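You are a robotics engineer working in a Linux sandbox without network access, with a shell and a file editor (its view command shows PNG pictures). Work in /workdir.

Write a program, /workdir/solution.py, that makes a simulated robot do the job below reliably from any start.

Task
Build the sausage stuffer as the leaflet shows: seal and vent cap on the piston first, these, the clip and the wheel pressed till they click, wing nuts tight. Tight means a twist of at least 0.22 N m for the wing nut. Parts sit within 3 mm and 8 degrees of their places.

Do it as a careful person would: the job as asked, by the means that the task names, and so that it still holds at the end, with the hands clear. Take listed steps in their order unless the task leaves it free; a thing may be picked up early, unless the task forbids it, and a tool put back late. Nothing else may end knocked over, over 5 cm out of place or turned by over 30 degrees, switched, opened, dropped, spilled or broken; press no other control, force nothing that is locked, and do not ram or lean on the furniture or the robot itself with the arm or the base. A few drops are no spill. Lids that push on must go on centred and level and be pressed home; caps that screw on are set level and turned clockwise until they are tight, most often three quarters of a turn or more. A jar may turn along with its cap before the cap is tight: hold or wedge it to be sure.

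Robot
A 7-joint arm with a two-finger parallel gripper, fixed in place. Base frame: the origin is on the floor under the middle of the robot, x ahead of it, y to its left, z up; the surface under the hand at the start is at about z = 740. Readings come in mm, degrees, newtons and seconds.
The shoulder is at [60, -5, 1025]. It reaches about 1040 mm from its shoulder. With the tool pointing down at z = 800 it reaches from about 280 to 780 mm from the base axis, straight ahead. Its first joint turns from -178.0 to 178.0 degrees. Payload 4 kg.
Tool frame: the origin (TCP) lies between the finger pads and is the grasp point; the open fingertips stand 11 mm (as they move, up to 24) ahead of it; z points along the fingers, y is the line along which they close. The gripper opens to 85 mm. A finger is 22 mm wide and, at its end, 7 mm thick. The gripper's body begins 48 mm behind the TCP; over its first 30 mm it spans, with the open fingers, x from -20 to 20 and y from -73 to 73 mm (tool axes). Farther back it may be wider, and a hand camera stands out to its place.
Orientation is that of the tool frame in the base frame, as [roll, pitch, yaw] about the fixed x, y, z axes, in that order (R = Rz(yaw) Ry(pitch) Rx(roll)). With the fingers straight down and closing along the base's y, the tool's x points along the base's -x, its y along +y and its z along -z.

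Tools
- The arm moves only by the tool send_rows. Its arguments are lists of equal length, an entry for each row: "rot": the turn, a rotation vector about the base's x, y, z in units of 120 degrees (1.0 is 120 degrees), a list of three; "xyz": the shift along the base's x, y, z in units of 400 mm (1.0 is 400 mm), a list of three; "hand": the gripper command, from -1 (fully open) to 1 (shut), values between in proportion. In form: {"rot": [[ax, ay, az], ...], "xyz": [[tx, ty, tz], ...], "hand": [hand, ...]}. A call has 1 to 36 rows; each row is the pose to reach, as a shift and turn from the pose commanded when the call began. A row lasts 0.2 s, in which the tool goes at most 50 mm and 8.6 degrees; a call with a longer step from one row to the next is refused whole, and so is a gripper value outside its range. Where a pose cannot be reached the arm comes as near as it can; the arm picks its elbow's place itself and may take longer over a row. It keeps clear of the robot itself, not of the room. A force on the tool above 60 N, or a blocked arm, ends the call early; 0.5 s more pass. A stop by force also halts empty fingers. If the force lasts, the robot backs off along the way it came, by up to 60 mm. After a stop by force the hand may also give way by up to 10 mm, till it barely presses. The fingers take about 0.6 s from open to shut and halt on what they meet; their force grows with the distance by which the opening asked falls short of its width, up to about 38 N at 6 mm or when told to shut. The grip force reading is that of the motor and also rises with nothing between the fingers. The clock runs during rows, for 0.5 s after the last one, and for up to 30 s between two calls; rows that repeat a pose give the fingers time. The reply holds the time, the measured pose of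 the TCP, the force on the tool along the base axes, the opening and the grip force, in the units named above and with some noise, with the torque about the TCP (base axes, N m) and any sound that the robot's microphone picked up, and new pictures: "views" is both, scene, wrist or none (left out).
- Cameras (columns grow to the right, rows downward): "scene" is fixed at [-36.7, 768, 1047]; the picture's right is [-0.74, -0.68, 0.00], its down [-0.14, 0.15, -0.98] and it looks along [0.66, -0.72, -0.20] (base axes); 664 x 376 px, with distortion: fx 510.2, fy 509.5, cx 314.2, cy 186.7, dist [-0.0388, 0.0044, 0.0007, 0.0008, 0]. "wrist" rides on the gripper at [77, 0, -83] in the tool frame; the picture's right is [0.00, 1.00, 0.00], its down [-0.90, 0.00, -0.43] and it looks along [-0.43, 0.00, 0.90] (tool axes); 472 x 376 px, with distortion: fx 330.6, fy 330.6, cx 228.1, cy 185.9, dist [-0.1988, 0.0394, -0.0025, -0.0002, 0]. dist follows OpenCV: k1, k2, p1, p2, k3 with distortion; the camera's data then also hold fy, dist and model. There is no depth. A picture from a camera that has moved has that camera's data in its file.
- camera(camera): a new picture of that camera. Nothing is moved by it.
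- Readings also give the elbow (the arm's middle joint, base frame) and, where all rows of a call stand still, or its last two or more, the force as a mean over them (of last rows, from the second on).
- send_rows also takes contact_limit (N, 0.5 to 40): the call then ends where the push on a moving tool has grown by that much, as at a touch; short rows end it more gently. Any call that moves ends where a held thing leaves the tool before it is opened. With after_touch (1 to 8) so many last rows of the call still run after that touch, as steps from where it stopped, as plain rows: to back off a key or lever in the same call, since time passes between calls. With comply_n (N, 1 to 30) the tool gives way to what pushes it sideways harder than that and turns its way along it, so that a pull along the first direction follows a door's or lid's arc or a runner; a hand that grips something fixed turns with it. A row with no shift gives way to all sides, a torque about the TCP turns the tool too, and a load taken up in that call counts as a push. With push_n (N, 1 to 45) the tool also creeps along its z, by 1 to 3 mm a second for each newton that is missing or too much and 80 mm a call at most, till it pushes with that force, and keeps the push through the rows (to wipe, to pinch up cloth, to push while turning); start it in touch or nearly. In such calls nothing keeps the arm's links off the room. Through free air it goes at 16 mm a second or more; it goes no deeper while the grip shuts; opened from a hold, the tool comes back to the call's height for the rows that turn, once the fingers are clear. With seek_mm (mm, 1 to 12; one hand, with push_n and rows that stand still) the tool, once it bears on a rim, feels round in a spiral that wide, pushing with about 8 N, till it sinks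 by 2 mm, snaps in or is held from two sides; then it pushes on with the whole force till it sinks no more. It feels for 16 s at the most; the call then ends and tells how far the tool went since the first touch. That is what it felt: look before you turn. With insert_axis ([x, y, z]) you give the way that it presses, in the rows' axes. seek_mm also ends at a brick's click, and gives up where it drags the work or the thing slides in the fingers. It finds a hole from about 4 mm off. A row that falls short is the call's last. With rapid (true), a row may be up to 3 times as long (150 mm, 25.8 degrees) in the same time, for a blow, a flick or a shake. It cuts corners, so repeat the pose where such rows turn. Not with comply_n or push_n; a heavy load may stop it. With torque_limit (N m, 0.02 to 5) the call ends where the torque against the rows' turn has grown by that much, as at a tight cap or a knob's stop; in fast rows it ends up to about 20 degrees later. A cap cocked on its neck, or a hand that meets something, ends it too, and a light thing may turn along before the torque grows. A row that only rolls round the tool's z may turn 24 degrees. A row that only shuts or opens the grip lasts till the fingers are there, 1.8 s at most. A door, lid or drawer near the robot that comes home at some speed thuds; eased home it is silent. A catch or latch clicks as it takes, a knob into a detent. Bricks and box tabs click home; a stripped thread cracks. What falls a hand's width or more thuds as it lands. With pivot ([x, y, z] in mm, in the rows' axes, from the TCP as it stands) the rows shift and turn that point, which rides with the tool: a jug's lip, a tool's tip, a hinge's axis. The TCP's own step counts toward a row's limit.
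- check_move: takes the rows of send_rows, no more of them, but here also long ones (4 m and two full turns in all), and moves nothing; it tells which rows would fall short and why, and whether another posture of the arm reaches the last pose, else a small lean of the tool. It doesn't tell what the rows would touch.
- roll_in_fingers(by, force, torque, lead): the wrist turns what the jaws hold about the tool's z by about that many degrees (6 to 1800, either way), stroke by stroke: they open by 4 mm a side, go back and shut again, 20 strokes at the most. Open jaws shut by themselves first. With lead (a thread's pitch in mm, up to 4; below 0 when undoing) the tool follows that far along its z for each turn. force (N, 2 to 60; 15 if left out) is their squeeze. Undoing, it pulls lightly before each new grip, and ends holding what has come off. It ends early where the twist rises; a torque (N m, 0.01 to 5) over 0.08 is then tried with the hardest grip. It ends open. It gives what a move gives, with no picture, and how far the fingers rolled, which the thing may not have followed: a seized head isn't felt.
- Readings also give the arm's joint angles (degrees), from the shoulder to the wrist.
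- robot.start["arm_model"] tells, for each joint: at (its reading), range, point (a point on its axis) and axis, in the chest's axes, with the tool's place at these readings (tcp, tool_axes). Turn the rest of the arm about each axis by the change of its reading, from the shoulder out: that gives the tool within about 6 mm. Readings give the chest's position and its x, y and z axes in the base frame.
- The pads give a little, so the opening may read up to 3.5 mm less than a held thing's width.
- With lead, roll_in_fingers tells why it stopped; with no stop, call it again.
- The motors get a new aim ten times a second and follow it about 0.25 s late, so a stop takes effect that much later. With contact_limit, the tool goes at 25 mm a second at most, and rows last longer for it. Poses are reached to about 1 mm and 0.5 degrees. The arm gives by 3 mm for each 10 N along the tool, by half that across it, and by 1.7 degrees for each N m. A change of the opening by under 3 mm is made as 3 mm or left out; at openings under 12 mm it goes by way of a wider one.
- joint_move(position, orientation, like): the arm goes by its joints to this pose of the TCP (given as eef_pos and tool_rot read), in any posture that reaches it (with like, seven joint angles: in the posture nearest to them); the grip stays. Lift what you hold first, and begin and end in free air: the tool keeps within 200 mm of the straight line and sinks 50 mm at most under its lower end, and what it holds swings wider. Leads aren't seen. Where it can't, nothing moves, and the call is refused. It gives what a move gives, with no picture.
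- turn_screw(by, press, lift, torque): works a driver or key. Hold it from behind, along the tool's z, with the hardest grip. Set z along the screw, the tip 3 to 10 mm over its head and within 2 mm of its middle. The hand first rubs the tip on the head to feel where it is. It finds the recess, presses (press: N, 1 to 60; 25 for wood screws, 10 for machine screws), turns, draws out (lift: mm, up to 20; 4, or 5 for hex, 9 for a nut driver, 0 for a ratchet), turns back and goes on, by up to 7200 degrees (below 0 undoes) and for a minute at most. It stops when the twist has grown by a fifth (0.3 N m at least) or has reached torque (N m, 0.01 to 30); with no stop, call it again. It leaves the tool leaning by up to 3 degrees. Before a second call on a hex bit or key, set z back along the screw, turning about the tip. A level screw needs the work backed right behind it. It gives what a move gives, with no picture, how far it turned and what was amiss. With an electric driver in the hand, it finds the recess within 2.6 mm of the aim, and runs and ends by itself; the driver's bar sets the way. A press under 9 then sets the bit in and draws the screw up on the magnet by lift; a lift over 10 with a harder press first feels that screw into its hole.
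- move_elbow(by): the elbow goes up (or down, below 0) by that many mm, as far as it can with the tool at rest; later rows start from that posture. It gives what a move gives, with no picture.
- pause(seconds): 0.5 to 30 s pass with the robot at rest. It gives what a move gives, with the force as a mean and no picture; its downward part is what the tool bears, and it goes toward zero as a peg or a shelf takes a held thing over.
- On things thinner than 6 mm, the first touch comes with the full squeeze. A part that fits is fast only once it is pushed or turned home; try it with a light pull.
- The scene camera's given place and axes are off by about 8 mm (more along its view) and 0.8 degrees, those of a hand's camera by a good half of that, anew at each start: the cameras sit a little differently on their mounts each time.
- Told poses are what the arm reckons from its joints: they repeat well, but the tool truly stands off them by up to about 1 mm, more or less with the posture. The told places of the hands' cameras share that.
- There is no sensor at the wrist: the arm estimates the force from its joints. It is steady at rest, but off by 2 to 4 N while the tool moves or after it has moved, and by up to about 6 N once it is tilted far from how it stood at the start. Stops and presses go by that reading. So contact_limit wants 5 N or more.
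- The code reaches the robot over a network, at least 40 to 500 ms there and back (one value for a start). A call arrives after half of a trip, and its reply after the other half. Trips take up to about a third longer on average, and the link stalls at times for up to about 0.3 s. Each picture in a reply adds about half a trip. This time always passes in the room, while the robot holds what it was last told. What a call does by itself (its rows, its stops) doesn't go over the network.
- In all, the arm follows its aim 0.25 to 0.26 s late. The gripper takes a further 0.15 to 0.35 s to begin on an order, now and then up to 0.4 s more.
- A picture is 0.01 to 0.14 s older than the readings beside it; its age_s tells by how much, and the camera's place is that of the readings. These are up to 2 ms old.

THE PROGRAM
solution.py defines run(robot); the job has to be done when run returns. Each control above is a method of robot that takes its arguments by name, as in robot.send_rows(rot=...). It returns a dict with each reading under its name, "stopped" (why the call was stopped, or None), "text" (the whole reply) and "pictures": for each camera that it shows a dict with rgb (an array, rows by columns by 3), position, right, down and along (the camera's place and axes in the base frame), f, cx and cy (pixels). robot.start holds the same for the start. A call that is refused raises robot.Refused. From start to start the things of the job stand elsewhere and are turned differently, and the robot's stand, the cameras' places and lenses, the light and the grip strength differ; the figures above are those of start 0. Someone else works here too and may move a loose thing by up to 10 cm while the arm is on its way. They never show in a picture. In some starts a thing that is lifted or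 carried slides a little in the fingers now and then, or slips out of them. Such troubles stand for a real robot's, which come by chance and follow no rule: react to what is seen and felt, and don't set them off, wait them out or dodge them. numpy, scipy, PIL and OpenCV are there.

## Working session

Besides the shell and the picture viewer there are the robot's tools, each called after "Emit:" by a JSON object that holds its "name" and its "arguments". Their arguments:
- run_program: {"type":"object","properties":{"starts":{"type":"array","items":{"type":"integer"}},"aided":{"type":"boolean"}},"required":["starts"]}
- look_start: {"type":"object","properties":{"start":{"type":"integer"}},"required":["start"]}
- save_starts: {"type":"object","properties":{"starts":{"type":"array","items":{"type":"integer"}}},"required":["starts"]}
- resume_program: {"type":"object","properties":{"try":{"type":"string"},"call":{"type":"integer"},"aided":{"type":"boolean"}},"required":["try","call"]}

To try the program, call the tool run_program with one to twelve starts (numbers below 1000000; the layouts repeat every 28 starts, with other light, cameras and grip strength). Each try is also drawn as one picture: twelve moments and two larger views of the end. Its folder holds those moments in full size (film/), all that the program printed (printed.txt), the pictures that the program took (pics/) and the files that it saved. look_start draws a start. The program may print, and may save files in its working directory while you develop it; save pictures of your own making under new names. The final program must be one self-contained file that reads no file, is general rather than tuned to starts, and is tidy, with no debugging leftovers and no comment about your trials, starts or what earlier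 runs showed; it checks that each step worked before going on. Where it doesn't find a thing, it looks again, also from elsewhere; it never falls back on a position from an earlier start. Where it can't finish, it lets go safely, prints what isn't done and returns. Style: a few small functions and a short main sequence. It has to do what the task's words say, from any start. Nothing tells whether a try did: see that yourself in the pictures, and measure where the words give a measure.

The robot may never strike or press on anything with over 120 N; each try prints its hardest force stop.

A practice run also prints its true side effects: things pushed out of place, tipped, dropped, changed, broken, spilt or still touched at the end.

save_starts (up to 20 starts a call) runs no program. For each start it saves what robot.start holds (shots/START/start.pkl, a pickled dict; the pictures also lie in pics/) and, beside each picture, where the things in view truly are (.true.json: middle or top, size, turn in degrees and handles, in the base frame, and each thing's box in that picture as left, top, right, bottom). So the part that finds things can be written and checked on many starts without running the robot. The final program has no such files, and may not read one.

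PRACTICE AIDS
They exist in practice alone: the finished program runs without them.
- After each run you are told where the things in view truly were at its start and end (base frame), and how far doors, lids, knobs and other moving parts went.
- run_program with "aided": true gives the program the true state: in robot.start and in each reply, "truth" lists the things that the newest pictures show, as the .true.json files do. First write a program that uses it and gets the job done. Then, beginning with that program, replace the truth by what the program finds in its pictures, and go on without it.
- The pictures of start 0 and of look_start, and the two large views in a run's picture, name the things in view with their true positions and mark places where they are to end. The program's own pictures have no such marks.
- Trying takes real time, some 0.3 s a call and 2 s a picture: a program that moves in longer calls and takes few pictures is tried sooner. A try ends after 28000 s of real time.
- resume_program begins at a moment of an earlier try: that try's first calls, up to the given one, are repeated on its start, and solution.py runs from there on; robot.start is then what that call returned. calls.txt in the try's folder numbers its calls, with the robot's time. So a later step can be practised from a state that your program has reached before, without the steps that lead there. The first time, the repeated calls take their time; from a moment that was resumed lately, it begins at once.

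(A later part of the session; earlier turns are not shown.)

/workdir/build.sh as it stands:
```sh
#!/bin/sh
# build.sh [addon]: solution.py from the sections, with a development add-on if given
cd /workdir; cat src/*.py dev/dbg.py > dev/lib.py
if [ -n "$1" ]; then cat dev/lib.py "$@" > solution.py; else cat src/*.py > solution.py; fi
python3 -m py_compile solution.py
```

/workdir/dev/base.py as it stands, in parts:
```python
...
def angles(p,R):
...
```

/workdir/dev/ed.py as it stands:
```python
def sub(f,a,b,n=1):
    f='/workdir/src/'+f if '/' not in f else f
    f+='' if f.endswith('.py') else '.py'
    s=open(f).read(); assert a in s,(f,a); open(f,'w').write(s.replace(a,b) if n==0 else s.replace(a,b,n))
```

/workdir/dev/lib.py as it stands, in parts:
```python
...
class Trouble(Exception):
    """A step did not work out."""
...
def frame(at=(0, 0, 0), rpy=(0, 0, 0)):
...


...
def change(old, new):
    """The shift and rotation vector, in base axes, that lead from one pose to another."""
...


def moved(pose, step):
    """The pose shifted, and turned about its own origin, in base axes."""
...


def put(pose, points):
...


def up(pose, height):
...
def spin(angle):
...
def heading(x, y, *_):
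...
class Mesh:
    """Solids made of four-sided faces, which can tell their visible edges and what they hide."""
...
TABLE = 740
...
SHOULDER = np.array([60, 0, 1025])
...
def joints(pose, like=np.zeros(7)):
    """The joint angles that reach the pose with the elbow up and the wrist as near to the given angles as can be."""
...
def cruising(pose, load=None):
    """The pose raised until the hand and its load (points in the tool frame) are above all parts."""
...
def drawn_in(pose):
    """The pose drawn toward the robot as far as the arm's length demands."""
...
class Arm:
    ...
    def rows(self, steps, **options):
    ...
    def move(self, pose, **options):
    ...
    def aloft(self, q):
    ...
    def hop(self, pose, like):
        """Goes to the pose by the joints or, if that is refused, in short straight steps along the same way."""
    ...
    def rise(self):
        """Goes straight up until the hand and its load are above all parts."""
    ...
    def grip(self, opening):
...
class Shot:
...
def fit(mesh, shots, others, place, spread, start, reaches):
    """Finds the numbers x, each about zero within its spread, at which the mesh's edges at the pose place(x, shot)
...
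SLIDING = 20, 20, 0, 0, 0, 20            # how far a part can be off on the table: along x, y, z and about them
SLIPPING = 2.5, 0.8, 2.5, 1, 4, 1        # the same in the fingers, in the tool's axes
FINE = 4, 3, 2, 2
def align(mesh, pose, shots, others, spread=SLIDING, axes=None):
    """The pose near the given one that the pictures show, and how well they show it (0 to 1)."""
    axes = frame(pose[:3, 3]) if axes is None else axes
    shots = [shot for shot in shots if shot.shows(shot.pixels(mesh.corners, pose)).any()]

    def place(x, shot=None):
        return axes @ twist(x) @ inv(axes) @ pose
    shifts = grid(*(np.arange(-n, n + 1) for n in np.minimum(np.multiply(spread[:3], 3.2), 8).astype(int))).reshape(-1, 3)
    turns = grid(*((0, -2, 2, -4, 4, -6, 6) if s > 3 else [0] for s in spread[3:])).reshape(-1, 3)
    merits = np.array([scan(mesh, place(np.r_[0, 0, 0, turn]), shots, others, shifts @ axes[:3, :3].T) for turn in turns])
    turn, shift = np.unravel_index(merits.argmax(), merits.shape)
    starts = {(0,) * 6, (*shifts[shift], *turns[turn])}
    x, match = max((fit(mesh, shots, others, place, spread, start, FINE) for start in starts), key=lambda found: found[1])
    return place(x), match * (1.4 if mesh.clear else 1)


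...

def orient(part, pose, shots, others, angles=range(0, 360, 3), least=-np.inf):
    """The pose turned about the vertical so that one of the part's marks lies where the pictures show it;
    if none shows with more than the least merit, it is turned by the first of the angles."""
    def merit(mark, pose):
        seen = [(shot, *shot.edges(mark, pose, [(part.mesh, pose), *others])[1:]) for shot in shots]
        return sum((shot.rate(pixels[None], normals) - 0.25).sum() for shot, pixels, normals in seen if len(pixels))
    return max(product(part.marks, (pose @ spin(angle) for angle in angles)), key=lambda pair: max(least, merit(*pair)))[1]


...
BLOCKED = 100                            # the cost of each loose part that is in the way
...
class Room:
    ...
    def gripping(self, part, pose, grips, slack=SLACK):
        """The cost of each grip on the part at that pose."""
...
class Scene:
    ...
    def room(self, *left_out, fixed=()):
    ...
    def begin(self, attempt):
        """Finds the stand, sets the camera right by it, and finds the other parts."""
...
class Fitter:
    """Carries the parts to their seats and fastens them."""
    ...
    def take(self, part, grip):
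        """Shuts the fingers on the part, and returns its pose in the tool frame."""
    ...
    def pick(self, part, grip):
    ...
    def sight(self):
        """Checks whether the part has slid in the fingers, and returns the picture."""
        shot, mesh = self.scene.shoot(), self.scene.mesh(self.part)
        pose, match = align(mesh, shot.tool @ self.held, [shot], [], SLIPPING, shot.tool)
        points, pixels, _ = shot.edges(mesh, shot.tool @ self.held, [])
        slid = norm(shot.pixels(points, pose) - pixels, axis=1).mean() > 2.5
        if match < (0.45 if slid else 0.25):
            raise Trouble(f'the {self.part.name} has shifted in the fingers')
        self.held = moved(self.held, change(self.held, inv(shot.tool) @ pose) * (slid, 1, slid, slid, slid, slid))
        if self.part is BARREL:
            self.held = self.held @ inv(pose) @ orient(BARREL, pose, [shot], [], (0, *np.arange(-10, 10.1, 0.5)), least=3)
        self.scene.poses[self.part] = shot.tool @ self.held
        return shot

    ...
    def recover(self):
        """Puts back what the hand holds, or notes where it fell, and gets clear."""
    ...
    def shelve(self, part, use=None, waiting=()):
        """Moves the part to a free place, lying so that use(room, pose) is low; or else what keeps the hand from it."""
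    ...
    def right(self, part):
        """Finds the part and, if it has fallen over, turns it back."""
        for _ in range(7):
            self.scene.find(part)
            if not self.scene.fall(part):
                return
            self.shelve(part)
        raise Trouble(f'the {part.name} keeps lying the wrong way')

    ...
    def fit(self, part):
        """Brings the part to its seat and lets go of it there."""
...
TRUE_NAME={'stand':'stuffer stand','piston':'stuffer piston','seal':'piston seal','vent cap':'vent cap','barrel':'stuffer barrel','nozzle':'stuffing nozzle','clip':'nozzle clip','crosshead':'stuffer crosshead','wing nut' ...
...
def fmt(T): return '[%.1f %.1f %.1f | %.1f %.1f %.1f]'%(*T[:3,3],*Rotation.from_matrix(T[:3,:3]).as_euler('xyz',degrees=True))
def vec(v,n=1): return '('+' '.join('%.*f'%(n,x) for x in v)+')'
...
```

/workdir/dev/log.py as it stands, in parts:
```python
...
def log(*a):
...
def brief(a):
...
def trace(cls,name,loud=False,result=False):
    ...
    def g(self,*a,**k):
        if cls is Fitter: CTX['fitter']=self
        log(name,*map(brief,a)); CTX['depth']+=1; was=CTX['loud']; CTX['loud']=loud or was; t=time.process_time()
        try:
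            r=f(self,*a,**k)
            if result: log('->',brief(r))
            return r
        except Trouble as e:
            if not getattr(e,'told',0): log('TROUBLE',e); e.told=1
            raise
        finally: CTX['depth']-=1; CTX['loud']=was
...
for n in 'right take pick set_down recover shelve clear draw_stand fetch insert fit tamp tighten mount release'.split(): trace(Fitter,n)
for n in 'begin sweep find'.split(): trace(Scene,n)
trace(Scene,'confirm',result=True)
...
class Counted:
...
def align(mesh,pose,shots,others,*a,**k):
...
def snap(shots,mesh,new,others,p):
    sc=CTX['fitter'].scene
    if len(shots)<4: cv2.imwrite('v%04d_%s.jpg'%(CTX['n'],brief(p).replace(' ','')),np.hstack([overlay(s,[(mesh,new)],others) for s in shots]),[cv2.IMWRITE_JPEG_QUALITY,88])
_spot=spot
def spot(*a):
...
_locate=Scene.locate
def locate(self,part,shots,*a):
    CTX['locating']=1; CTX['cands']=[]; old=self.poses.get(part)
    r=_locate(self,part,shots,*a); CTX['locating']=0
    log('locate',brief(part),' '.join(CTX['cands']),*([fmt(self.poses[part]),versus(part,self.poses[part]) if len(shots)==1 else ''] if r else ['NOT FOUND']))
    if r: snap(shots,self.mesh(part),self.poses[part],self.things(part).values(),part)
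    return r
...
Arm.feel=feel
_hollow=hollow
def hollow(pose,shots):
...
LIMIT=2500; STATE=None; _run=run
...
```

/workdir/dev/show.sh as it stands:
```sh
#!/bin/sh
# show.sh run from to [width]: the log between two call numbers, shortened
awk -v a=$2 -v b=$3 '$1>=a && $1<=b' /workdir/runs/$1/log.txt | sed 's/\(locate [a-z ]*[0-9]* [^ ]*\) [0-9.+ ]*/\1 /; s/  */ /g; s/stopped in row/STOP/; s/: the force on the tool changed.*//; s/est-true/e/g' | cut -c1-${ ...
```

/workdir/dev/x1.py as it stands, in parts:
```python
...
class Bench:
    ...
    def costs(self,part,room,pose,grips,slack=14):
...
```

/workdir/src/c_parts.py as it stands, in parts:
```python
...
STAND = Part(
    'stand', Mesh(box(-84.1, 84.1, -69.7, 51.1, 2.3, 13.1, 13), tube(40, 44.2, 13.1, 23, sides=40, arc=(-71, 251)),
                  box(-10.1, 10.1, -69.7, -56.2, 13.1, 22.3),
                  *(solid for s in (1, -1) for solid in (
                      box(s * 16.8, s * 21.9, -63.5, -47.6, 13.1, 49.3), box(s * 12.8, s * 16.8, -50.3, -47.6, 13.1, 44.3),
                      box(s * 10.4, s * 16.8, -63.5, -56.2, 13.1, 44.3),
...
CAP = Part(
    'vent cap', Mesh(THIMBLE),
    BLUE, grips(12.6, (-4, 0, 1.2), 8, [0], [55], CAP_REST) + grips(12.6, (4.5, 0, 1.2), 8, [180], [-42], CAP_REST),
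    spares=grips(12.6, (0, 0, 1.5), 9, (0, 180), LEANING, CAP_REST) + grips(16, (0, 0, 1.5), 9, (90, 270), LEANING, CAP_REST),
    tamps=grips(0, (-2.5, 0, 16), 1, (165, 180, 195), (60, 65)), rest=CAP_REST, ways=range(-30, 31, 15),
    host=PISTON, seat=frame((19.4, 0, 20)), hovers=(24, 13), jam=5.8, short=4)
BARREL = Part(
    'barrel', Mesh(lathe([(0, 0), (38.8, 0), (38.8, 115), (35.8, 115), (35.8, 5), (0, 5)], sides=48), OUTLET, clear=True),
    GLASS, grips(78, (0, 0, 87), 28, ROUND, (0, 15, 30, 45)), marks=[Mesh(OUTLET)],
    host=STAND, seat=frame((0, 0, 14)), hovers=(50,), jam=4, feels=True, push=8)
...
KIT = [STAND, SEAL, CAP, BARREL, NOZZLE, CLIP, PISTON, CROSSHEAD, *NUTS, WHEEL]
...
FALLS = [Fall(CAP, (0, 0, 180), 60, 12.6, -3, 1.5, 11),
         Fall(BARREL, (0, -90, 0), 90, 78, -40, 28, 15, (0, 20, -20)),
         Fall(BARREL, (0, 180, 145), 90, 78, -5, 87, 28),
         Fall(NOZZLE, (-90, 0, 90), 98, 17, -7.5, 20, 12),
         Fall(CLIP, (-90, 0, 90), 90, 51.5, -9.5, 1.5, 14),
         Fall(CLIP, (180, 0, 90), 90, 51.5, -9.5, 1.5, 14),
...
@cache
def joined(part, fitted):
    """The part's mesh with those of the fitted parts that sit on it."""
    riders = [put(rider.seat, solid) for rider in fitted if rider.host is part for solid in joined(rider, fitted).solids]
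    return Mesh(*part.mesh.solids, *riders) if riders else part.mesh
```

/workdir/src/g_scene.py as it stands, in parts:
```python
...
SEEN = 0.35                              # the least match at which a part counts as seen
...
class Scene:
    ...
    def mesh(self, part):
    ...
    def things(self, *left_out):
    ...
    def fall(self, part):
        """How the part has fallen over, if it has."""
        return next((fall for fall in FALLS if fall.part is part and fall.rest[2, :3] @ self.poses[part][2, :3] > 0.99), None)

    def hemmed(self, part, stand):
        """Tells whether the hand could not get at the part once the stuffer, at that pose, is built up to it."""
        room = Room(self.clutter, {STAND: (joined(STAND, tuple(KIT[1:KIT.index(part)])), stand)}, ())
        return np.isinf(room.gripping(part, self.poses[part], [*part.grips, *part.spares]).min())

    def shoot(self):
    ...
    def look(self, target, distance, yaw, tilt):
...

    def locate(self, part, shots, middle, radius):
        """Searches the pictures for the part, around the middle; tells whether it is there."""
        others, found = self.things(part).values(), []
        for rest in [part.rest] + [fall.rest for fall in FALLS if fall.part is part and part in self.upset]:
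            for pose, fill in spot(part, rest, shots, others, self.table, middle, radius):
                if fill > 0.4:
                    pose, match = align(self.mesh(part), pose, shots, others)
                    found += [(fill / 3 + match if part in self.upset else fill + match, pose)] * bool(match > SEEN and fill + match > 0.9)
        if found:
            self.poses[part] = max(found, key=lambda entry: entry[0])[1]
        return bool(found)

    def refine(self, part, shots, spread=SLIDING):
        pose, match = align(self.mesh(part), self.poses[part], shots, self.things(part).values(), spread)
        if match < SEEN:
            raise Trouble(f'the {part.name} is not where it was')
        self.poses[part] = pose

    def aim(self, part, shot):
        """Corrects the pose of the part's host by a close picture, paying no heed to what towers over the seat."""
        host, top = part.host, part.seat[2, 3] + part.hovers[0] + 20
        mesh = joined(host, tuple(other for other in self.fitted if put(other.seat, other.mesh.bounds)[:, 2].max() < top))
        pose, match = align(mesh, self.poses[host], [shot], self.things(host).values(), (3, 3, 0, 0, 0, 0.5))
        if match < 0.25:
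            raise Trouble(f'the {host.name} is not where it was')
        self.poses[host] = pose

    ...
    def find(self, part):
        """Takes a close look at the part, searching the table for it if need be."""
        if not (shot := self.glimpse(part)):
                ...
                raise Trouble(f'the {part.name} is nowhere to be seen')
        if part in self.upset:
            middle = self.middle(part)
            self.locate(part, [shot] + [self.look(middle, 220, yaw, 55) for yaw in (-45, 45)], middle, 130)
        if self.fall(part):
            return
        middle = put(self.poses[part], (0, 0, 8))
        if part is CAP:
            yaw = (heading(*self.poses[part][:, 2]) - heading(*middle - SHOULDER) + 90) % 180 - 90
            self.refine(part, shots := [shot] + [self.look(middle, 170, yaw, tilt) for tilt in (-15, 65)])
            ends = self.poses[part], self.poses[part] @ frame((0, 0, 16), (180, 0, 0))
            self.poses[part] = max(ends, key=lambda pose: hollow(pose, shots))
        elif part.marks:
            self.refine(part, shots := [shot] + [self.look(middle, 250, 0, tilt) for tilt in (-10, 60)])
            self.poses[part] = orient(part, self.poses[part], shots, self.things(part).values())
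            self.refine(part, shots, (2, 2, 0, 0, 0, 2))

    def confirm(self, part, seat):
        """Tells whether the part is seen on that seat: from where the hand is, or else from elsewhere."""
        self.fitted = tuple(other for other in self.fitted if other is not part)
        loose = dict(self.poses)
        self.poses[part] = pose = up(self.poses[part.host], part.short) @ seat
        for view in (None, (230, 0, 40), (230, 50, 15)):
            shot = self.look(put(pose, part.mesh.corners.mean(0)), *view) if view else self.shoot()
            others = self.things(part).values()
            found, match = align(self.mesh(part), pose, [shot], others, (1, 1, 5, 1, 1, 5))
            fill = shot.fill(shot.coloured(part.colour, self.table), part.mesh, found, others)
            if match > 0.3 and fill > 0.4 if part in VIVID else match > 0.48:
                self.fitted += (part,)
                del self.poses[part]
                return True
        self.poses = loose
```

```bash
cd /workdir/dev; cat > /tmp/e.py <<'E'
from ed import sub
sub('d_vision','''SLIPPING =''','''TUMBLING = 20, 20, 3, 3, 3, 20           # the same where it may lie on something else
SLIPPING =''')
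sub('d_vision','''    x, match = max((fit(mesh, shots, others, place, spread, start, FINE) for start in starts), key=lambda found: found[1])
''','''    reaches = (8, 6) * (spread is TUMBLING) + FINE
    x, match = max((fit(mesh, shots, others, place, spread, start, reaches) for start in starts), key=lambda found: found[1])
''')
sub('d_vision','''def orient(part, pose, shots, others, angles=range(0, 360, 3), least=-np.inf):
    """The pose turned about the vertical so that one of the part's marks lies where the pictures show it;
    if none shows with more than the least merit, it is turned by the first of the angles."""
''','''def orient(part, poses, shots, others, angles=range(0, 360, 3), least=-np.inf):
    """One of the poses, turned about the part's axis so that one of its marks lies where the pictures show it;
    if none shows with more than the least merit, the first pose is turned by the first of the angles."""
''')
sub('d_vision','''    return max(product(part.marks, (pose @ spin(angle) for angle in angles)), key=lambda pair: max(least, merit(*pair)))[1]
''','''    options = product(part.marks, (pose @ spin(angle) for pose in poses for angle in angles))
    return max(options, key=lambda pair: max(least, merit(*pair)))[1]
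''')
sub('h_fitter',"orient(BARREL, pose, [shot]","orient(BARREL, [pose], [shot]")
sub('g_scene','''        """How the part has fallen over, if it has."""
        return next((fall for fall in FALLS if fall.part is part and fall.rest[2, :3] @ self.poses[part][2, :3] > 0.99), None)
''','''        """How the part has fallen over, if it has."""
        ways = rests(part)
        return max(ways, key=lambda fall: ways[fall][2, :3] @ self.poses[part][2, :3])

    def ready(self, part):
        """Tells whether the part lies flat on the table in its usual rest."""
        return norm(self.poses[part][2] - up(part.rest, TABLE)[2]) < 0.1
''')
sub('c_parts','''@cache
def joined''','''def rests(part):
    """The part's pose at the table's origin after each of its falls, and after none."""
    return {None: part.rest} | {fall: fall.rest for fall in FALLS if fall.part is part}


def ends(part, pose):
    """The pose, and the same with the part turned end for end."""
    return pose, pose @ frame((0, 0, part.mesh.corners[:, 2].max()), (180, 0, 0))


@cache
def joined''')
s=open('/workdir/src/g_scene.py').read()
a=s.index('    def locate('); b=s.index('    def refine(')
s=s[:a]+'''    def locate(self, part, shots, middle, radius, sides=()):
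        """Searches pictures from above for the part, around the middle; tells whether it is there.
        With pictures from the sides, it can also be found lying askew on something else."""
        upset, others, found = part in self.upset, self.things(part), []
        if upset and part.colour is not STAND.colour:
            others[STAND] = Mesh(*self.mesh(STAND).solids[1:]), self.poses[STAND]            # it may lie on the stand's plate
        for rest in rests(part).values() if upset else [part.rest]:
            for start, fill in spot(part, rest, shots, others.values(), self.table, middle, radius):
                for lift, spread in [(0, SLIDING), (7, TUMBLING)][:(fill > 0.4) * (1 + bool(sides))]:
                    pose, match = align(self.mesh(part), up(start, lift), [*shots, *sides], others.values(), spread)
                    if match > SEEN and fill + match > 0.9:
                        found.append((match + fill / (3 if upset else 1) - 0.1 * bool(lift), up(pose, 1.5 * bool(lift))))
        if found:
            self.poses[part] = max(found, key=lambda entry: entry[0])[1]
        return bool(found)

'''+s[b:]
a=s.index('        if part in self.upset:\n            middle'); b=s.index('    def confirm(')
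s=s[:a]+'''        if part in self.upset:
            middle = self.middle(part)
            sides = [self.look(middle, 220, *view) for view in ((-60, 55), (60, 55), (0, -5))]
            self.locate(part, [shot], middle, 70, sides)
            if part is BARREL:
                self.upend(self.register(part, [shot, *sides]))
        if self.ready(part) and (part.marks or part is CAP):
            self.face(part, shot)

    def register(self, part, shots):
        """Shifts the pictures' cameras so that all of them agree on where the part is."""
        for shot in shots:
            pose, _ = align(self.mesh(part), self.poses[part], [shot], self.things(part).values(), (4, 4, 0, 0, 0, 0))
            shot.camera = self.poses[part] @ inv(pose) @ shot.camera
        return shots

    def upend(self, shots):
        """Tells the barrel's ends apart by its outlet."""
        options = ends(BARREL, self.poses[BARREL])
        pose = orient(BARREL, options, shots, self.things(BARREL).values())
        self.poses[BARREL] = pose if abs(pose[2, 2]) > 0.7 else max(options, key=lambda end: end[:, 2] @ pose[:, 2])

    def face(self, part, shot):
        """Finds out, from two more pictures, which way a round part or the cap faces."""
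        middle = put(self.poses[part], (0, 0, 8))
        if part is CAP:
            yaw = (heading(*self.poses[part][:, 2]) - heading(*middle - SHOULDER) + 90) % 180 - 90
            shots = self.register(part, [shot] + [self.look(middle, 170, yaw, tilt) for tilt in (-15, 65)])
            self.poses[part] = max(ends(part, self.poses[part]), key=lambda pose: hollow(pose, shots))
        else:
            shots = self.register(part, [shot] + [self.look(middle, 250, 0, tilt) for tilt in (-10, 60)])
            self.poses[part] = orient(part, [self.poses[part]], shots, self.things(part).values())
        self.refine(part, shots, (2, 2, 0, 0, 0, 3))

'''+s[b:]
s=s.replace("self.things(host).values(), (3, 3, 0, 0, 0, 0.5))","self.things(host).values(), (3, 3, 0, 0, 0, 3 if host.marks else 0.5))")
open('/workdir/src/g_scene.py','w').write(s)
sub('h_fitter','''        """Finds the part and, if it has fallen over, turns it back."""
        for _ in range(7):
            self.scene.find(part)
            if not self.scene.fall(part):
''','''        """Finds the part and, if it has fallen over or onto something, puts it right."""
        for _ in range(7):
            self.scene.find(part)
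            if self.scene.ready(part):
''')
sub('/workdir/dev/log.py','''def locate(self,part,shots,*a):''','''def locate(self,part,shots,*a):
    sides=a[2] if len(a)>2 else []''')
sub('/workdir/dev/log.py',"snap(shots,self.mesh(part),self.poses[part]","snap([*shots,*sides],self.mesh(part),self.poses[part]")
sub('/workdir/dev/log.py',"if len(shots)<4:","if len(shots)<5:")
sub('/workdir/dev/log.py',"for n in 'begin sweep find'.split()","for n in 'begin sweep find upend'.split()")
E
PYTHONPATH=. python3 /tmp/e.py; cat > drop.py <<'E'


# ======== let go of each part once on its way, to practise getting it back
DROPPED=set(); SKIP=(); _ins=Fitter.insert
def insert(self,part,seat):
    arm,sc=self.arm,self.scene
    if part in DROPPED or part.name in SKIP: return _ins(self,part,seat)
    DROPPED.add(part); f=0 if RNG.random()<.45 else RNG.uniform(.1,.9)
    if f==0: arm.move(drawn_in(up(arm.pose,RNG.uniform(110,170)))); on=np.array([0,0,90.,0,0,0])
    else:
        arm.rise(); end=drawn_in(cruising(up(sc.poses[part.host]@seat@inv(self.held),part.hovers[0]),arm.load))
        now=arm.angles; then=now+f*(joints(end)-now); hops=int(np.max(np.abs(then-now)/(45,35,60,45,50,40,170)))+1
        for q in np.linspace(now,then,hops+1)[1:]: arm.hop(arm.aloft(q),q)
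        on=change(arm.pose,end)*(1,1,0,0,0,0); on*=min(1,60/norm(on))
    on=change(arm.pose,drawn_in(moved(arm.pose,on))); arm.load=None; arm.opening=min(85,arm.gap+6)
    arm.rows(np.outer([1,2,3,3,3],on)/3); log('DROPPED',brief(part),'%.2f'%f,fmt(arm.pose))
    raise Trouble('let go')
Fitter.insert=insert
Fitter.tighten=lambda self,nut:None
def run(robot):
    global RNG
    RNG=np.random.default_rng(SEED+int(robot.start['eef_pos'][0]*10+robot.start['truth'][0]['centre'][1]))
    fitter=Fitter(Counted(robot))
    steps=[(p.name,partial(fitter.mount,p)) for p in KIT[1:]]; steps.insert(2,('stand',fitter.draw_stand)); steps.insert(0,('find',fitter.scene.begin))
    out=[]
    try:
        for name,step in steps:
            log('=====',name); n=CTX['n']; whys=[]
            for attempt in range(5):
                try:
                    if attempt: fitter.recover()
                    step(attempt); break
                except (Trouble,robot.Refused) as e:
                    if str(e)!='let go': whys.append(str(e))
            else:
                print('FAILED',name,n,whys)
                if name in ('seal','barrel','piston','crosshead','find','stand'): break
                try: fitter.recover()
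                except Trouble: pass
                continue
            out.append('%s %d%s'%(name,CTX['n']-n,whys or ''))
    except Enough: print('cut')
    print('; '.join(out))
SEED=1; LIMIT=2600
E
cd ..; ./build.sh dev/log.py dev/drop.py; sed -n 78,160p src/g_scene.py
```

```text
        self.table, self.poses = table_colour(shots), {}
        self.poses[STAND] = max((calibrate(pose, shots) for pose, _ in spot(STAND, STAND.rest, shots, [], self.table)),
                                key=lambda found: found[2])[0]
        self.adjust(shots)
        self.survey(shots)
        self.adjust(shots + [self.look(put(self.poses[STAND], (0, -10, 60)), *view) for view in STAND_VIEWS])

    def survey(self, shots):
        """Finds the loose parts anew, and what else is on the table."""
        self.poses = {STAND: self.poses[STAND]}
        for part in BARREL, PISTON, CROSSHEAD, SEAL, WHEEL, NOZZLE, CLIP, CAP, *NUTS:
            if part not in self.fitted:
                self.locate(part, shots, self.poses[STAND][:3, 3], 520)
        self.clutter = chart(shots, self.things().values(), self.table)

    def locate(self, part, shots, middle, radius, sides=()):
        """Searches pictures from above for the part, around the middle; tells whether it is there.
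        With pictures from the sides, it can also be found lying askew on something else."""
        upset, others, found = part in self.upset, self.things(part), []
        if upset and part.colour is not STAND.colour:
            others[STAND] = Mesh(*self.mesh(STAND).solids[1:]), self.poses[STAND]            # it may lie on the stand's plate
        for rest in rests(part).values() if upset else [part.rest]:
            for start, fill in spot(part, rest, shots, others.values(), self.table, middle, radius):
                for lift, spread in [(0, SLIDING), (7, TUMBLING)][:(fill > 0.4) * (1 + bool(sides))]:
                    pose, match = align(self.mesh(part), up(start, lift), [*shots, *sides], others.values(), spread)
                    if match > SEEN and fill + match > 0.9:
                        found.append((match + fill / (3 if upset else 1) - 0.1 * bool(lift), up(pose, 1.5 * bool(lift))))
        if found:
            self.poses[part] = max(found, key=lambda entry: entry[0])[1]
        return bool(found)

    def refine(self, part, shots, spread=SLIDING):
        pose, match = align(self.mesh(part), self.poses[part], shots, self.things(part).values(), spread)
        if match < SEEN:
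            raise Trouble(f'the {part.name} is not where it was')
        self.poses[part] = pose

    def aim(self, part, shot):
        """Corrects the pose of the part's host by a close picture, paying no heed to what towers over the seat."""
        host, top = part.host, part.seat[2, 3] + part.hovers[0] + 20
        mesh = joined(host, tuple(other for other in self.fitted if put(other.seat, other.mesh.bounds)[:, 2].max() < top))
        pose, match = align(mesh, self.poses[host], [shot], self.things(host).values(), (3, 3, 0, 0, 0, 3 if host.marks else 0.5))
        if match < 0.25:
            raise Trouble(f'the {host.name} is not where it was')
        self.poses[host] = pose

    def glimpse(self, part):
        """A close picture of the part, if it is still at or near its last known place."""
        for distance in (400 if part is STAND else 230, 400) * (part in self.poses):
            shot = self.look(self.middle(part), distance, 0, 30)
            if self.locate(part, [shot], self.middle(part), 130):
                return shot

    def find(self, part):
        """Takes a close look at the part, searching the table for it if need be."""
        if not (shot := self.glimpse(part)):
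            self.upset.add(part)
            self.survey(self.sweep(np.random.uniform(-8, 8)))
            if not (shot := self.glimpse(part)):
                raise Trouble(f'the {part.name} is nowhere to be seen')
        if part in self.upset:
            middle = self.middle(part)
            sides = [self.look(middle, 220, *view) for view in ((-60, 55), (60, 55), (0, -5))]
            self.locate(part, [shot], middle, 70, sides)
            if part is BARREL:
                self.upend(self.register(part, [shot, *sides]))
        if self.ready(part) and (part.marks or part is CAP):
            self.face(part, shot)

    def register(self, part, shots):
        """Shifts the pictures' cameras so that all of them agree on where the part is."""
        for shot in shots:
            pose, _ = align(self.mesh(part), self.poses[part], [shot], self.things(part).values(), (4, 4, 0, 0, 0, 0))
            shot.camera = self.poses[part] @ inv(pose) @ shot.camera
        return shots

    def upend(self, shots):
        """Tells the barrel's ends apart by its outlet."""
        options = ends(BARREL, self.poses[BARREL])
        pose = orient(BARREL, options, shots, self.things(BARREL).values())
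        self.poses[BARREL] = pose if abs(pose[2, 2]) > 0.7 else max(options, key=lambda end: end[:, 2] @ pose[:, 2])

    def face(self, part, shot):
```

Emit:
{"name": "run_program", "arguments": {"starts": [19,0], "aided": true}}

```text
start 19: the program ran to its end; ended at 835 s after 357 calls; force stops 0; side effects: none; picture: runs/040_start19/film.png
truly, at the start (base frame, mm): stuffer stand middle [612.0, 243.0, 824.0], turned -80.0 degrees; stuffer barrel middle [644.0, 521.0, 797.0], turned 70.0 degrees; stuffing nozzle middle [425.0, 356.0, 751.0], turned -121.0 degrees; stuffer piston middle [582.0, 32.0, 822.0], turned -58.0 degrees; stuffer crosshead middle [407.0, 85.0, 751.0], turned 110.0 degrees; nozzle clip middle [413.0, 516.0, 748.0], turned -163.0 degrees; piston seal middle [519.0, 418.0, 745.0], turned 92.0 degrees; vent cap middle [545.0, 106.0, 746.0], turned -85.0 degrees; wing nut middle [376.0, 463.0, 750.0], turned -37.0 degrees; wing nut middle [411.0, 190.0, 750.0], turned -71.0 degrees; hand wheel middle [396.0, -51.0, 752.0], turned -16.0 degrees; yellow sprouting tier middle [466.0, -169.0, 761.0], turned 61.0 degrees
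truly, at the end (base frame, mm): stuffer stand middle [612.0, 243.0, 824.0], turned -80.0 degrees; stuffer barrel middle [644.0, 521.0, 797.0], turned 70.0 degrees; stuffing nozzle middle [425.0, 356.0, 751.0], turned -121.0 degrees; stuffer piston middle [582.0, 32.0, 822.0], turned -58.0 degrees; stuffer crosshead middle [407.0, 85.0, 751.0], turned 110.0 degrees; nozzle clip middle [413.0, 516.0, 748.0], turned -163.0 degrees; piston seal middle [622.0, 264.0, 770.0], turned -94.0 degrees; vent cap middle [545.0, 106.0, 746.0], turned -85.0 degrees; wing nut middle [376.0, 463.0, 750.0], turned -37.0 degrees; wing nut middle [411.0, 190.0, 750.0], turned -71.0 degrees; hand wheel middle [396.0, -51.0, 752.0], turned -16.0 degrees; orange sprouting tier middle [641.0, -193.0, 761.0], turned 11.0 degrees; leaflet middle [863.0, -362.0, 873.0], turned -89.0 degrees; sprouter catch bowl middle [614.0, -365.0, 765.0], turned -89.0 degrees; siphon cap middle [488.0, -307.0, 751.0], turned -89.0 degrees; siphon cap middle [489.0, -367.0, 751.0], turned -89.0 degrees
FAILED seal 50 ['the seal is nowhere to be seen', 'the seal is nowhere to be seen', 'the seal is nowhere to be seen', 'the seal is nowhere to be seen']
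find 50

start 0: the program ran to its end; ended at 3668 s after 1738 calls; force stops 0; side effects: stuffer piston was dropped, not set down; stuffer barrel was dropped, not set down; stuffer head was dropped, not set down; picture: runs/040_start0/film.png
truly, at the start (base frame, mm): stuffer stand middle [606.0, 194.0, 824.0], turned -89.0 degrees; stuffer barrel middle [619.0, 444.0, 797.0], turned 85.0 degrees; stuffing nozzle middle [432.0, 255.0, 751.0], turned -78.0 degrees; stuffer piston middle [647.0, 24.0, 822.0], turned -140.0 degrees; stuffer crosshead middle [460.0, -1.0, 751.0], turned -132.0 degrees; nozzle clip middle [374.0, 342.0, 748.0], turned 55.0 degrees; piston seal middle [530.0, 352.0, 745.0], turned -66.0 degrees; vent cap middle [535.0, -75.0, 746.0], turned -151.0 degrees; wing nut middle [432.0, 155.0, 750.0], turned 88.0 degrees; wing nut middle [376.0, 202.0, 750.0], turned -103.0 degrees; hand wheel middle [567.0, -19.0, 752.0], turned 125.0 degrees; yellow sprouting tier middle [466.0, -240.0, 761.0], turned 61.0 degrees; orange sprouting tier middle [641.0, -264.0, 761.0], turned 11.0 degrees; siphon cap middle [488.0, -378.0, 751.0], turned -89.0 degrees; wooden lid knob middle [418.0, -394.0, 754.0], turned -89.0 degrees
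truly, at the end (base frame, mm): stuffer stand middle [606.0, 194.0, 824.0], turned -89.0 degrees; stuffer barrel middle [610.0, 194.0, 811.0], turned -88.0 degrees; stuffing nozzle middle [528.0, 194.0, 771.0], turned 0.0 degrees; stuffer piston middle [615.0, 195.0, 841.0], turned -90.0 degrees; stuffer crosshead middle [614.0, 195.0, 893.0], turned -89.0 degrees; nozzle clip middle [559.0, 193.0, 788.0], turned -91.0 degrees; piston seal middle [615.0, 195.0, 773.0], turned -12.0 degrees; vent cap middle [615.0, 176.0, 787.0], turned -163.0 degrees; wing nut middle [361.0, 188.0, 747.0], turned -33.0 degrees; wing nut middle [483.0, 145.0, 747.0], turned 150.0 degrees; hand wheel middle [515.0, 160.0, 756.0], turned 84.0 degrees; leaflet middle [853.0, 197.0, 873.0], turned -89.0 degrees
FAILED wing nut 1278 ['the fingers missed the wing nut', 'the fingers missed the wing nut', 'the fingers missed the wing nut', 'the fingers missed the wing nut']
FAILED wing nut 1452 ['the fingers missed the wing nut', 'the fingers missed the wing nut', 'the fingers missed the wing nut', 'the fingers missed the wing nut']
FAILED wheel 1610 ['the wheel cannot be gripped', 'the wheel cannot be gripped', 'the wheel cannot be gripped', 'the wheel cannot be gripped']
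find 49; seal 146; vent cap 441; stand 0; barrel 95; nozzle 115; clip 160; piston 107; crosshead 165
```

```bash
cd /workdir; dev/show.sh 040_start0 1278 1360 190; dev/show.sh 040_start0 1610 1680 190; grep -h "DROPPED\|====" runs/040_start0/log.txt; tail -1 runs/040_start0/log.txt
```

```text
1278 2594 align crosshead d (-0.5 0.3 -0.2 0.2 -0.1 -0.1) m 0.75 [614.8 195.4 881.8 | -0.1 -0.2 90.8] e (0.7 0.3 -0.2) yaw 91/-89 tilt 0
1278 2594 -> 1
1278 2594 ===== wing nut
1278 2594 mount wing nut0 0
1278 2594 fit wing nut0
1278 2594 fetch wing nut0
1278 2594 right wing nut0
1278 2594 find wing nut0
1284 2604 locate wing nut0 0.73+0.69 [376.3 202.6 740.0 | 0.0 0.0 77.4] e (0.3 0.6 -0.5) yaw 77/-103 tilt 0
1284 2604 pick wing nut0 grip(15)
1284 2604 take wing nut0 grip(15)
1289 2613 align wing nut0 d (0.0 -0.1 0.0 0.0 0.0 -0.2) m 0.63 [376.3 202.5 740.0 | 0.0 0.0 77.2] e (0.3 0.5 -0.5) yaw 77/-103 tilt 0
1299 2631 . [616.0 133.3 976.0 | 180.0 -0.1 -18.3] F (-1.0 0.8 0.8) Tz -0.08 gap 22.1 thud 
1299 2631 DROPPED wing nut0 0.79 [616.0 133.3 976.0 | 180.0 -0.1 -18.3]
1299 2631 TROUBLE let go
1299 2631 recover
1299 2631 mount wing nut0 1
1299 2631 right stand
1299 2631 find stand
1303 2637 locate stand 0.50+0.32 [615.0 195.2 740.0 | 0.0 0.0 -89.1] e (-0.3 1.1 1.6) yaw -89/-89 tilt 0
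1303 2637 fit wing nut0
1303 2637 fetch wing nut0
1303 2637 right wing nut0
1303 2637 find wing nut0
1306 2641 locate wing nut0 0.76+0.32 [489.7 154.4 748.6 | -98.0 0.0 -155.3] e (-0.4 -0.1 0.3) yaw -155/-157 tilt 98
1322 2679 locate wing nut0 0.60+0.34 [490.2 154.8 748.6 | -98.0 0.0 -156.0] e (-0.0 0.2 0.3) yaw -156/-157 tilt 98
1322 2679 shelve wing nut0
1322 2679 pick wing nut0 grip(36)
1322 2679 take wing nut0 grip(36)
1327 2697 align wing nut0 d (0.1 -1.0 0.0 0.0 -0.0 3.8) m 0.44 [490.3 153.7 748.6 | -98.0 0.0 -152.2] e (0.6 -0.5 0.3) yaw -152/-157 tilt 98
1338 2711 TROUBLE the fingers missed the wing nut
1338 2711 recover
1341 2716 mount wing nut0 2
1341 2716 right stand
1341 2716 find stand
1346 2723 locate stand 0.53+0.32 [615.1 195.5 740.0 | 0.0 0.0 -89.1] e (-0.2 1.4 1.6) yaw -89/-89 tilt 0
1346 2723 fit wing nut0
1346 2723 fetch wing nut0
1346 2723 right wing nut0
1346 2723 find wing nut0
1349 2727 locate wing nut0 0.73+0.32 [491.1 153.7 748.6 | -98.0 0.0 -162.0] e (-0.0 0.8 0.3) yaw -162/-162 tilt 98
1610 3295 ===== wheel
1610 3295 mount wheel 0
1610 3295 fit wheel
1610 3295 fetch wheel
1610 3295 right wheel
1610 3295 find wheel
1615 3304 locate wheel 0.87+0.80 [567.8 -18.4 740.0 | 0.0 0.0 -6.2] e (0.8 0.6 0.5) yaw -6/125 tilt 0
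1615 3304 pick wheel grip(58)
1615 3304 take wheel grip(58)
1621 3314 align wheel d (-0.9 -0.3 0.0 0.0 0.0 0.9) m 0.66 [566.9 -18.7 740.0 | 0.0 0.0 -5.3] e (-0.1 0.3 0.5) yaw -5/125 tilt 0
1633 3331 . [591.3 67.0 975.7 | -179.9 -0.1 27.2] F (0.2 0.8 0.5) Tz -0.16 gap 64.0 thud, thud 
1633 3331 DROPPED wheel 0.15 [591.3 67.0 975.7 | -179.9 -0.1 27.2]
1633 3331 TROUBLE let go
1633 3331 recover
1633 3331 mount wheel 1
1633 3331 right stand
1633 3331 find stand
1637 3336 locate stand 0.50+0.32 NOT FOUND
1640 3338 locate stand 0.50+0.33 [614.7 195.3 740.0 | 0.0 0.0 -89.1] e (-0.6 1.2 1.6) yaw -89/-89 tilt 0
1640 3338 fit wheel
1640 3338 fetch wheel
1640 3338 right wheel
1640 3338 find wheel
1643 3342 locate wheel 0.12 NOT FOUND
1647 3347 locate wheel 0.55+0.59 [517.5 167.7 747.8 | -0.0 -37.0 94.5] e (3.1 0.2 1.8) yaw 95/84 tilt 31
1662 3387 locate wheel 0.56+0.39 [512.9 166.0 748.1 | 8.0 -31.0 106.6] e (1.4 0.4 2.8) yaw 107/84 tilt 31
1662 3387 shelve wheel
1662 3387 TROUBLE the wheel cannot be gripped
1662 3387 recover
1663 3418 mount wheel 2
1663 3418 right stand
1663 3418 find stand
1666 3422 locate stand 0.50+0.32 [615.0 195.4 740.0 | 0.0 0.0 -89.0] e (-0.3 1.2 1.6) yaw -89/-89 tilt 0
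1666 3422 fit wheel
1666 3422 fetch wheel
1666 3422 right wheel
1666 3422 find wheel
1669 3426 locate wheel 0.55+0.45 [525.0 149.4 747.8 | -0.0 -37.0 -48.8] e (5.1 -4.9 1.8) yaw -49/84 tilt 31
   0      0 ===== find
  49    107 ===== seal
  87    173   DROPPED seal 0.00 [514.1 382.6 979.9 | -179.6 -49.8 11.1]
 195    363 ===== vent cap
 309    558   DROPPED vent cap 0.60 [662.8 -7.7 972.4 | -135.5 12.0 -92.9]
 636   1215 ===== stand
 636   1215 ===== barrel
 666   1271   DROPPED barrel 0.00 [603.5 438.2 1077.8 | 180.0 -15.1 69.7]
 731   1416 ===== nozzle
 750   1449   DROPPED nozzle 0.55 [527.8 193.8 981.8 | 179.8 -20.7 5.6]
 846   1656 ===== clip
 863   1689   DROPPED clip 0.57 [530.8 223.0 971.0 | -179.7 -30.5 -15.0]
1006   1995 ===== piston
1041   2057   DROPPED piston 0.00 [566.1 -128.9 1098.3 | -179.8 -15.1 -77.9]
1113   2193 ===== crosshead
1135   2227   DROPPED crosshead 0.28 [550.1 93.1 977.4 | -179.7 0.2 59.6]
1278   2594 ===== wing nut
1299   2631   DROPPED wing nut0 0.79 [616.0 133.3 976.0 | 180.0 -0.1 -18.3]
1452   2954 ===== wing nut
1467   2984   DROPPED wing nut1 0.00 [430.1 155.5 990.8 | -179.7 0.2 88.0]
1610   3295 ===== wheel
1633   3331   DROPPED wheel 0.15 [591.3 67.0 975.7 | -179.9 -0.1 27.2]
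1737   3637 recover
```

```bash
cd /workdir; sed -n '1328,1342p' runs/040_start0/calls.txt | cut -c1-260; ls runs/040_start0/pics | sed -n '1,3p'; python3 -c "
import cv2,numpy as np,glob
a=cv2.imread('runs/040_start0/v1322_wingnut0.jpg'); b=cv2.imread('runs/040_start0/v1662_wheel.jpg'); c=cv2.imread('runs/040_start0/v1327_wingnut0.jpg')
r1=np.hstack([cv2.resize(a[372-90:372+90,944*k+456-90:944*k+456+90],None,fx=2,fy=2,interpolation=cv2.INTER_CUBIC) for k in range(4)])
r2=np.hstack([b[372-180:372+180,944*k+456-180:944*k+456+180] for k in range(4)])
cv2.imwrite('tmp/a.png',np.vstack([r1,r2,np.pad(c[200:700],((0,0),(0,1440-944),(0,0)))]))"
```

```text
1328 2701.9 s send_rows
1329 2702.9 s send_rows
1330 2703.9 s send_rows
1331 2704.9 s send_rows
1332 2706.0 s send_rows
1333 2707.0 s send_rows
1334 2708.0 s send_rows
1335 2709.1 s send_rows
1336 2710.8 s send_rows
1337 2713.2 s send_rows
1338 2715.0 s send_rows
1339 2716.0 s send_rows
1340 2717.8 s send_rows
1341 2719.9 s joint_move
1342 2721.9 s joint_move
000_scene.json
000_scene.png
000_wrist.json
```

View /workdir/tmp/a.png

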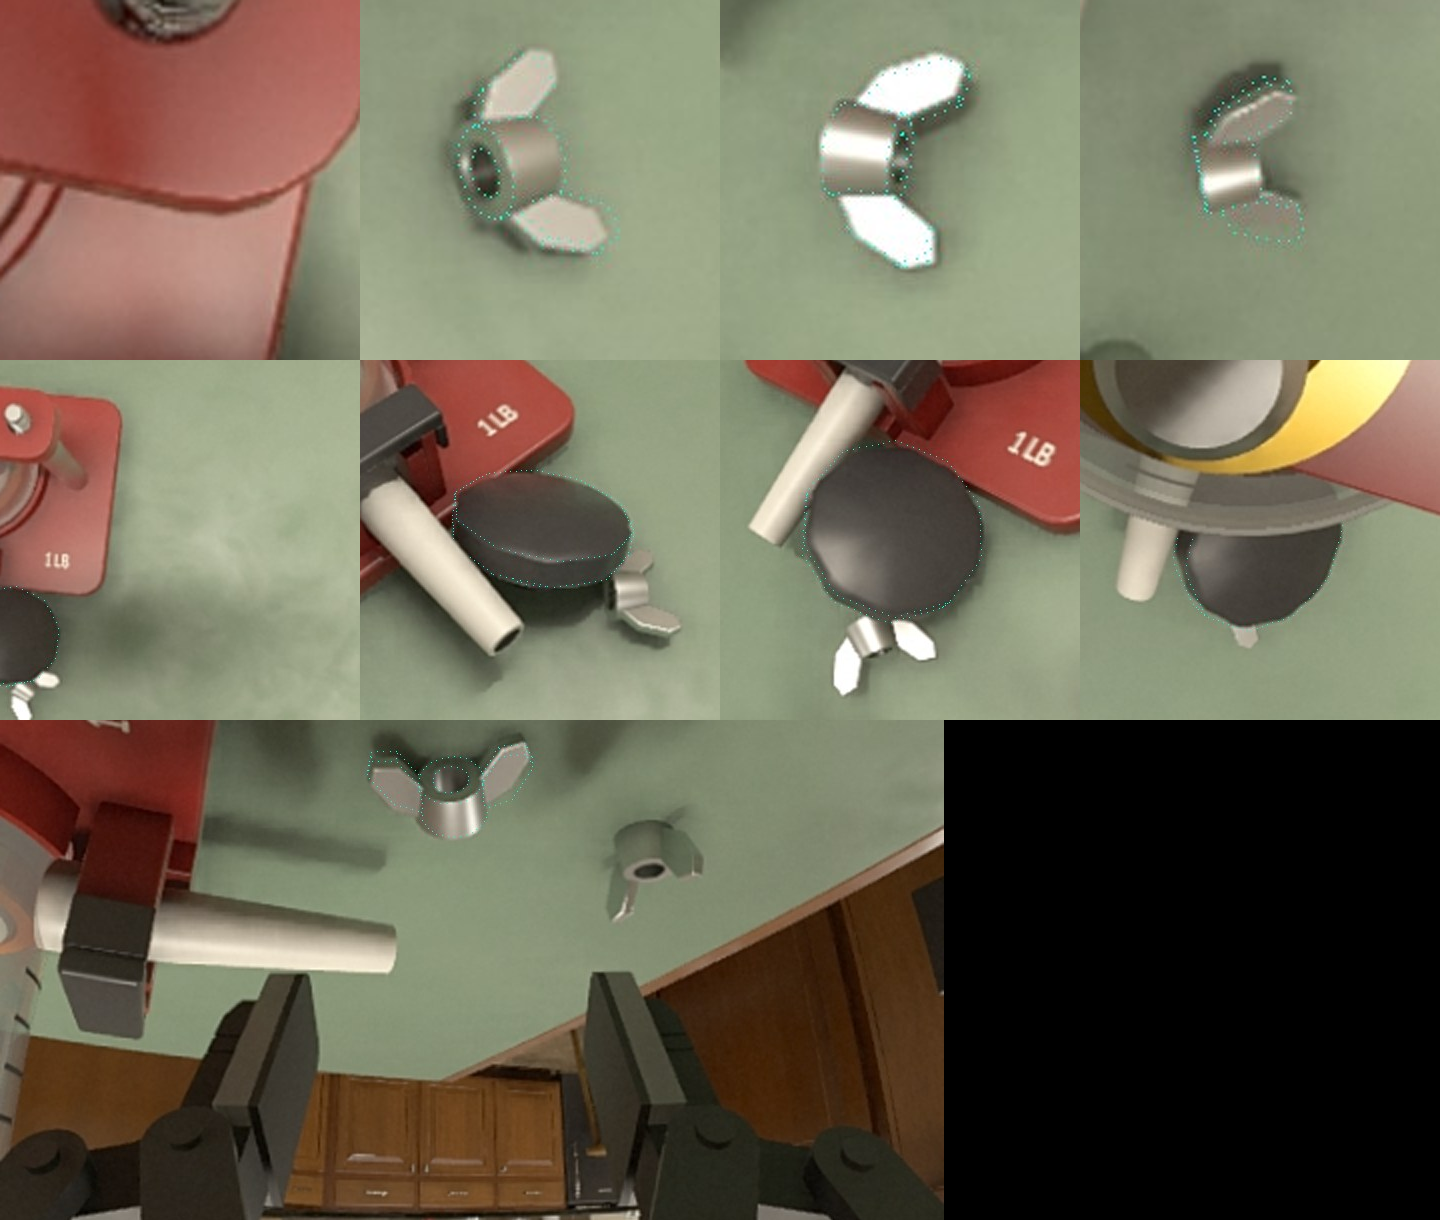

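```bash
cd /workdir/dev; cat > /tmp/e.py <<'E'
from ed import sub
sub('/workdir/dev/log.py',"log('TROUBLE',e); e.told=1","log('TROUBLE',e,'gap',CTX['arm'].gap); e.told=1")
sub('/workdir/dev/log.py',"_hollow=hollow","_take=Fitter.take\ndef take(self,part,grip):\n    r=_take(self,part,grip); log('TOOK gap',self.arm.gap,'of',grip.width,fmt(self.arm.pose),vec(change(inv(grip.pose),r))); return r\nFitter.take=take\n_hollow=hollow")
E
PYTHONPATH=. python3 /tmp/e.py; cat > drop2.py <<'E'


# ======== let go of loose parts over the table, again and again, to practise getting them back
def tilt_of(f,part):
    T=CTX['truth']; c=[t for t in T if t['name']==TRUE_NAME[part.name]]
    if not c or part not in f.scene.poses: return 'unseen'
    t=min(c,key=lambda t:norm(f.scene.poses[part][:2,3]-t['centre'][:2])); return 'tilt %s %s'%(t['tilt'],vec(t['centre'],0))
def run(robot):
    RNG=np.random.default_rng(SEED+int(robot.start['eef_pos'][0]*10+robot.start['truth'][0]['centre'][1]))
    f=Fitter(Counted(robot)); sc,arm=f.scene,f.arm; sc.begin(0); lost=set()
    try:
      for k in WHICH:
        part=KIT[k]; log('=====',part.name); whys=[]
        if part in lost: continue
        try:
            sc.upset.discard(part); f.right(part); gs=[*part.grips]; costs=sc.room(part).gripping(part,sc.poses[part],gs)
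            if costs.min()>=BLOCKED: gs=[*part.spares]; costs=sc.room(part).gripping(part,sc.poses[part],gs)
            if not len(costs) or costs.min()>=BLOCKED: print(part.name,'no grip'); lost.add(part); continue
            f.pick(part,gs[costs.argmin()]); arm.move(drawn_in(up(arm.pose,RNG.uniform(110,170))))
        except Trouble as e: print(part.name,'not taken',e); f.recover(); continue
        on=change(arm.pose,drawn_in(moved(arm.pose,np.r_[RNG.normal(0,8,2),90.,0,0,0]))); arm.load=None; arm.opening=min(85,arm.gap+6)
        arm.rows(np.outer([1,2,3,3,3],on)/3); log('DROPPED',brief(part),fmt(arm.pose)); n=CTX['n']; first=None
        for attempt in range(3):
            try:
                f.recover()
                if not first: sc.find(part); first=tilt_of(f,part)
                if attempt or not sc.ready(part): f.shelve(part) if not attempt else 0; f.right(part)
                break
            except (Trouble,robot.Refused) as e: whys.append(str(e))
        else: lost.add(part); f.recover()
        print('LOST' if part in lost else 'ok',part.name,n,first,'->',tilt_of(f,part),CTX['n']-n,'calls',whys or '')
    except Enough: print('cut')
SEED=1; LIMIT=2600; WHICH=[8,9,8,9,8,9]
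E
cd ..; ./build.sh dev/log.py dev/drop2.py
```

```text
(no output)
```

Emit:
{"name": "run_program", "arguments": {"starts": [0], "aided": true}}

```text
start 0: the program ran to its end; ended at 663 s after 296 calls; force stops 0; side effects: none; picture: runs/041_start0/film.png
truly, at the start (base frame, mm): stuffer stand middle [606.0, 194.0, 824.0], turned -89.0 degrees; stuffer barrel middle [619.0, 444.0, 797.0], turned 85.0 degrees; stuffing nozzle middle [432.0, 255.0, 751.0], turned -78.0 degrees; stuffer piston middle [647.0, 24.0, 822.0], turned -140.0 degrees; stuffer crosshead middle [460.0, -1.0, 751.0], turned -132.0 degrees; nozzle clip middle [374.0, 342.0, 748.0], turned 55.0 degrees; piston seal middle [530.0, 352.0, 745.0], turned -66.0 degrees; vent cap middle [535.0, -75.0, 746.0], turned -151.0 degrees; wing nut middle [432.0, 155.0, 750.0], turned 88.0 degrees; wing nut middle [376.0, 202.0, 750.0], turned -103.0 degrees; hand wheel middle [567.0, -19.0, 752.0], turned 125.0 degrees; yellow sprouting tier middle [466.0, -240.0, 761.0], turned 61.0 degrees; orange sprouting tier middle [641.0, -264.0, 761.0], turned 11.0 degrees; siphon cap middle [488.0, -378.0, 751.0], turned -89.0 degrees; wooden lid knob middle [418.0, -394.0, 754.0], turned -89.0 degrees
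truly, at the end (base frame, mm): stuffer stand middle [606.0, 194.0, 824.0], turned -89.0 degrees; stuffer barrel middle [619.0, 444.0, 797.0], turned 85.0 degrees; stuffing nozzle middle [432.0, 255.0, 751.0], turned -78.0 degrees; stuffer piston middle [647.0, 24.0, 822.0], turned -140.0 degrees; stuffer crosshead middle [460.0, -1.0, 751.0], turned -132.0 degrees; nozzle clip middle [374.0, 342.0, 748.0], turned 55.0 degrees; piston seal middle [530.0, 352.0, 745.0], turned -66.0 degrees; vent cap middle [535.0, -75.0, 746.0], turned -151.0 degrees; wing nut middle [534.0, 179.0, 752.0], turned 83.0 degrees; wing nut middle [674.0, -176.0, 747.0], turned 71.0 degrees; hand wheel middle [567.0, -19.0, 752.0], turned 125.0 degrees; orange sprouting tier middle [641.0, -264.0, 761.0], turned 11.0 degrees; yellow sprouting tier middle [466.0, -240.0, 761.0], turned 61.0 degrees; leaflet middle [863.0, -432.0, 873.0], turned -89.0 degrees; sprouter catch bowl middle [614.0, -436.0, 765.0], turned -89.0 degrees; siphon cap middle [488.0, -378.0, 751.0], turned -89.0 degrees
ok wing nut 66 tilt 61 (534 179 752) -> tilt 61 (534 179 752) 41 calls ['the wing nut cannot be gripped']
wing nut not taken the wing nut is not where it was
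wing nut no grip
ok wing nut 137 tilt 0 (400 136 750) -> tilt 0 (400 136 750) 18 calls 
LOST wing nut 177 tilt 98 (473 110 747) -> tilt 98 (674 -176 747) 119 calls ['the fingers missed the wing nut', 'it slipped out of the fingers', 'the wing nut cannot be gripped']
```

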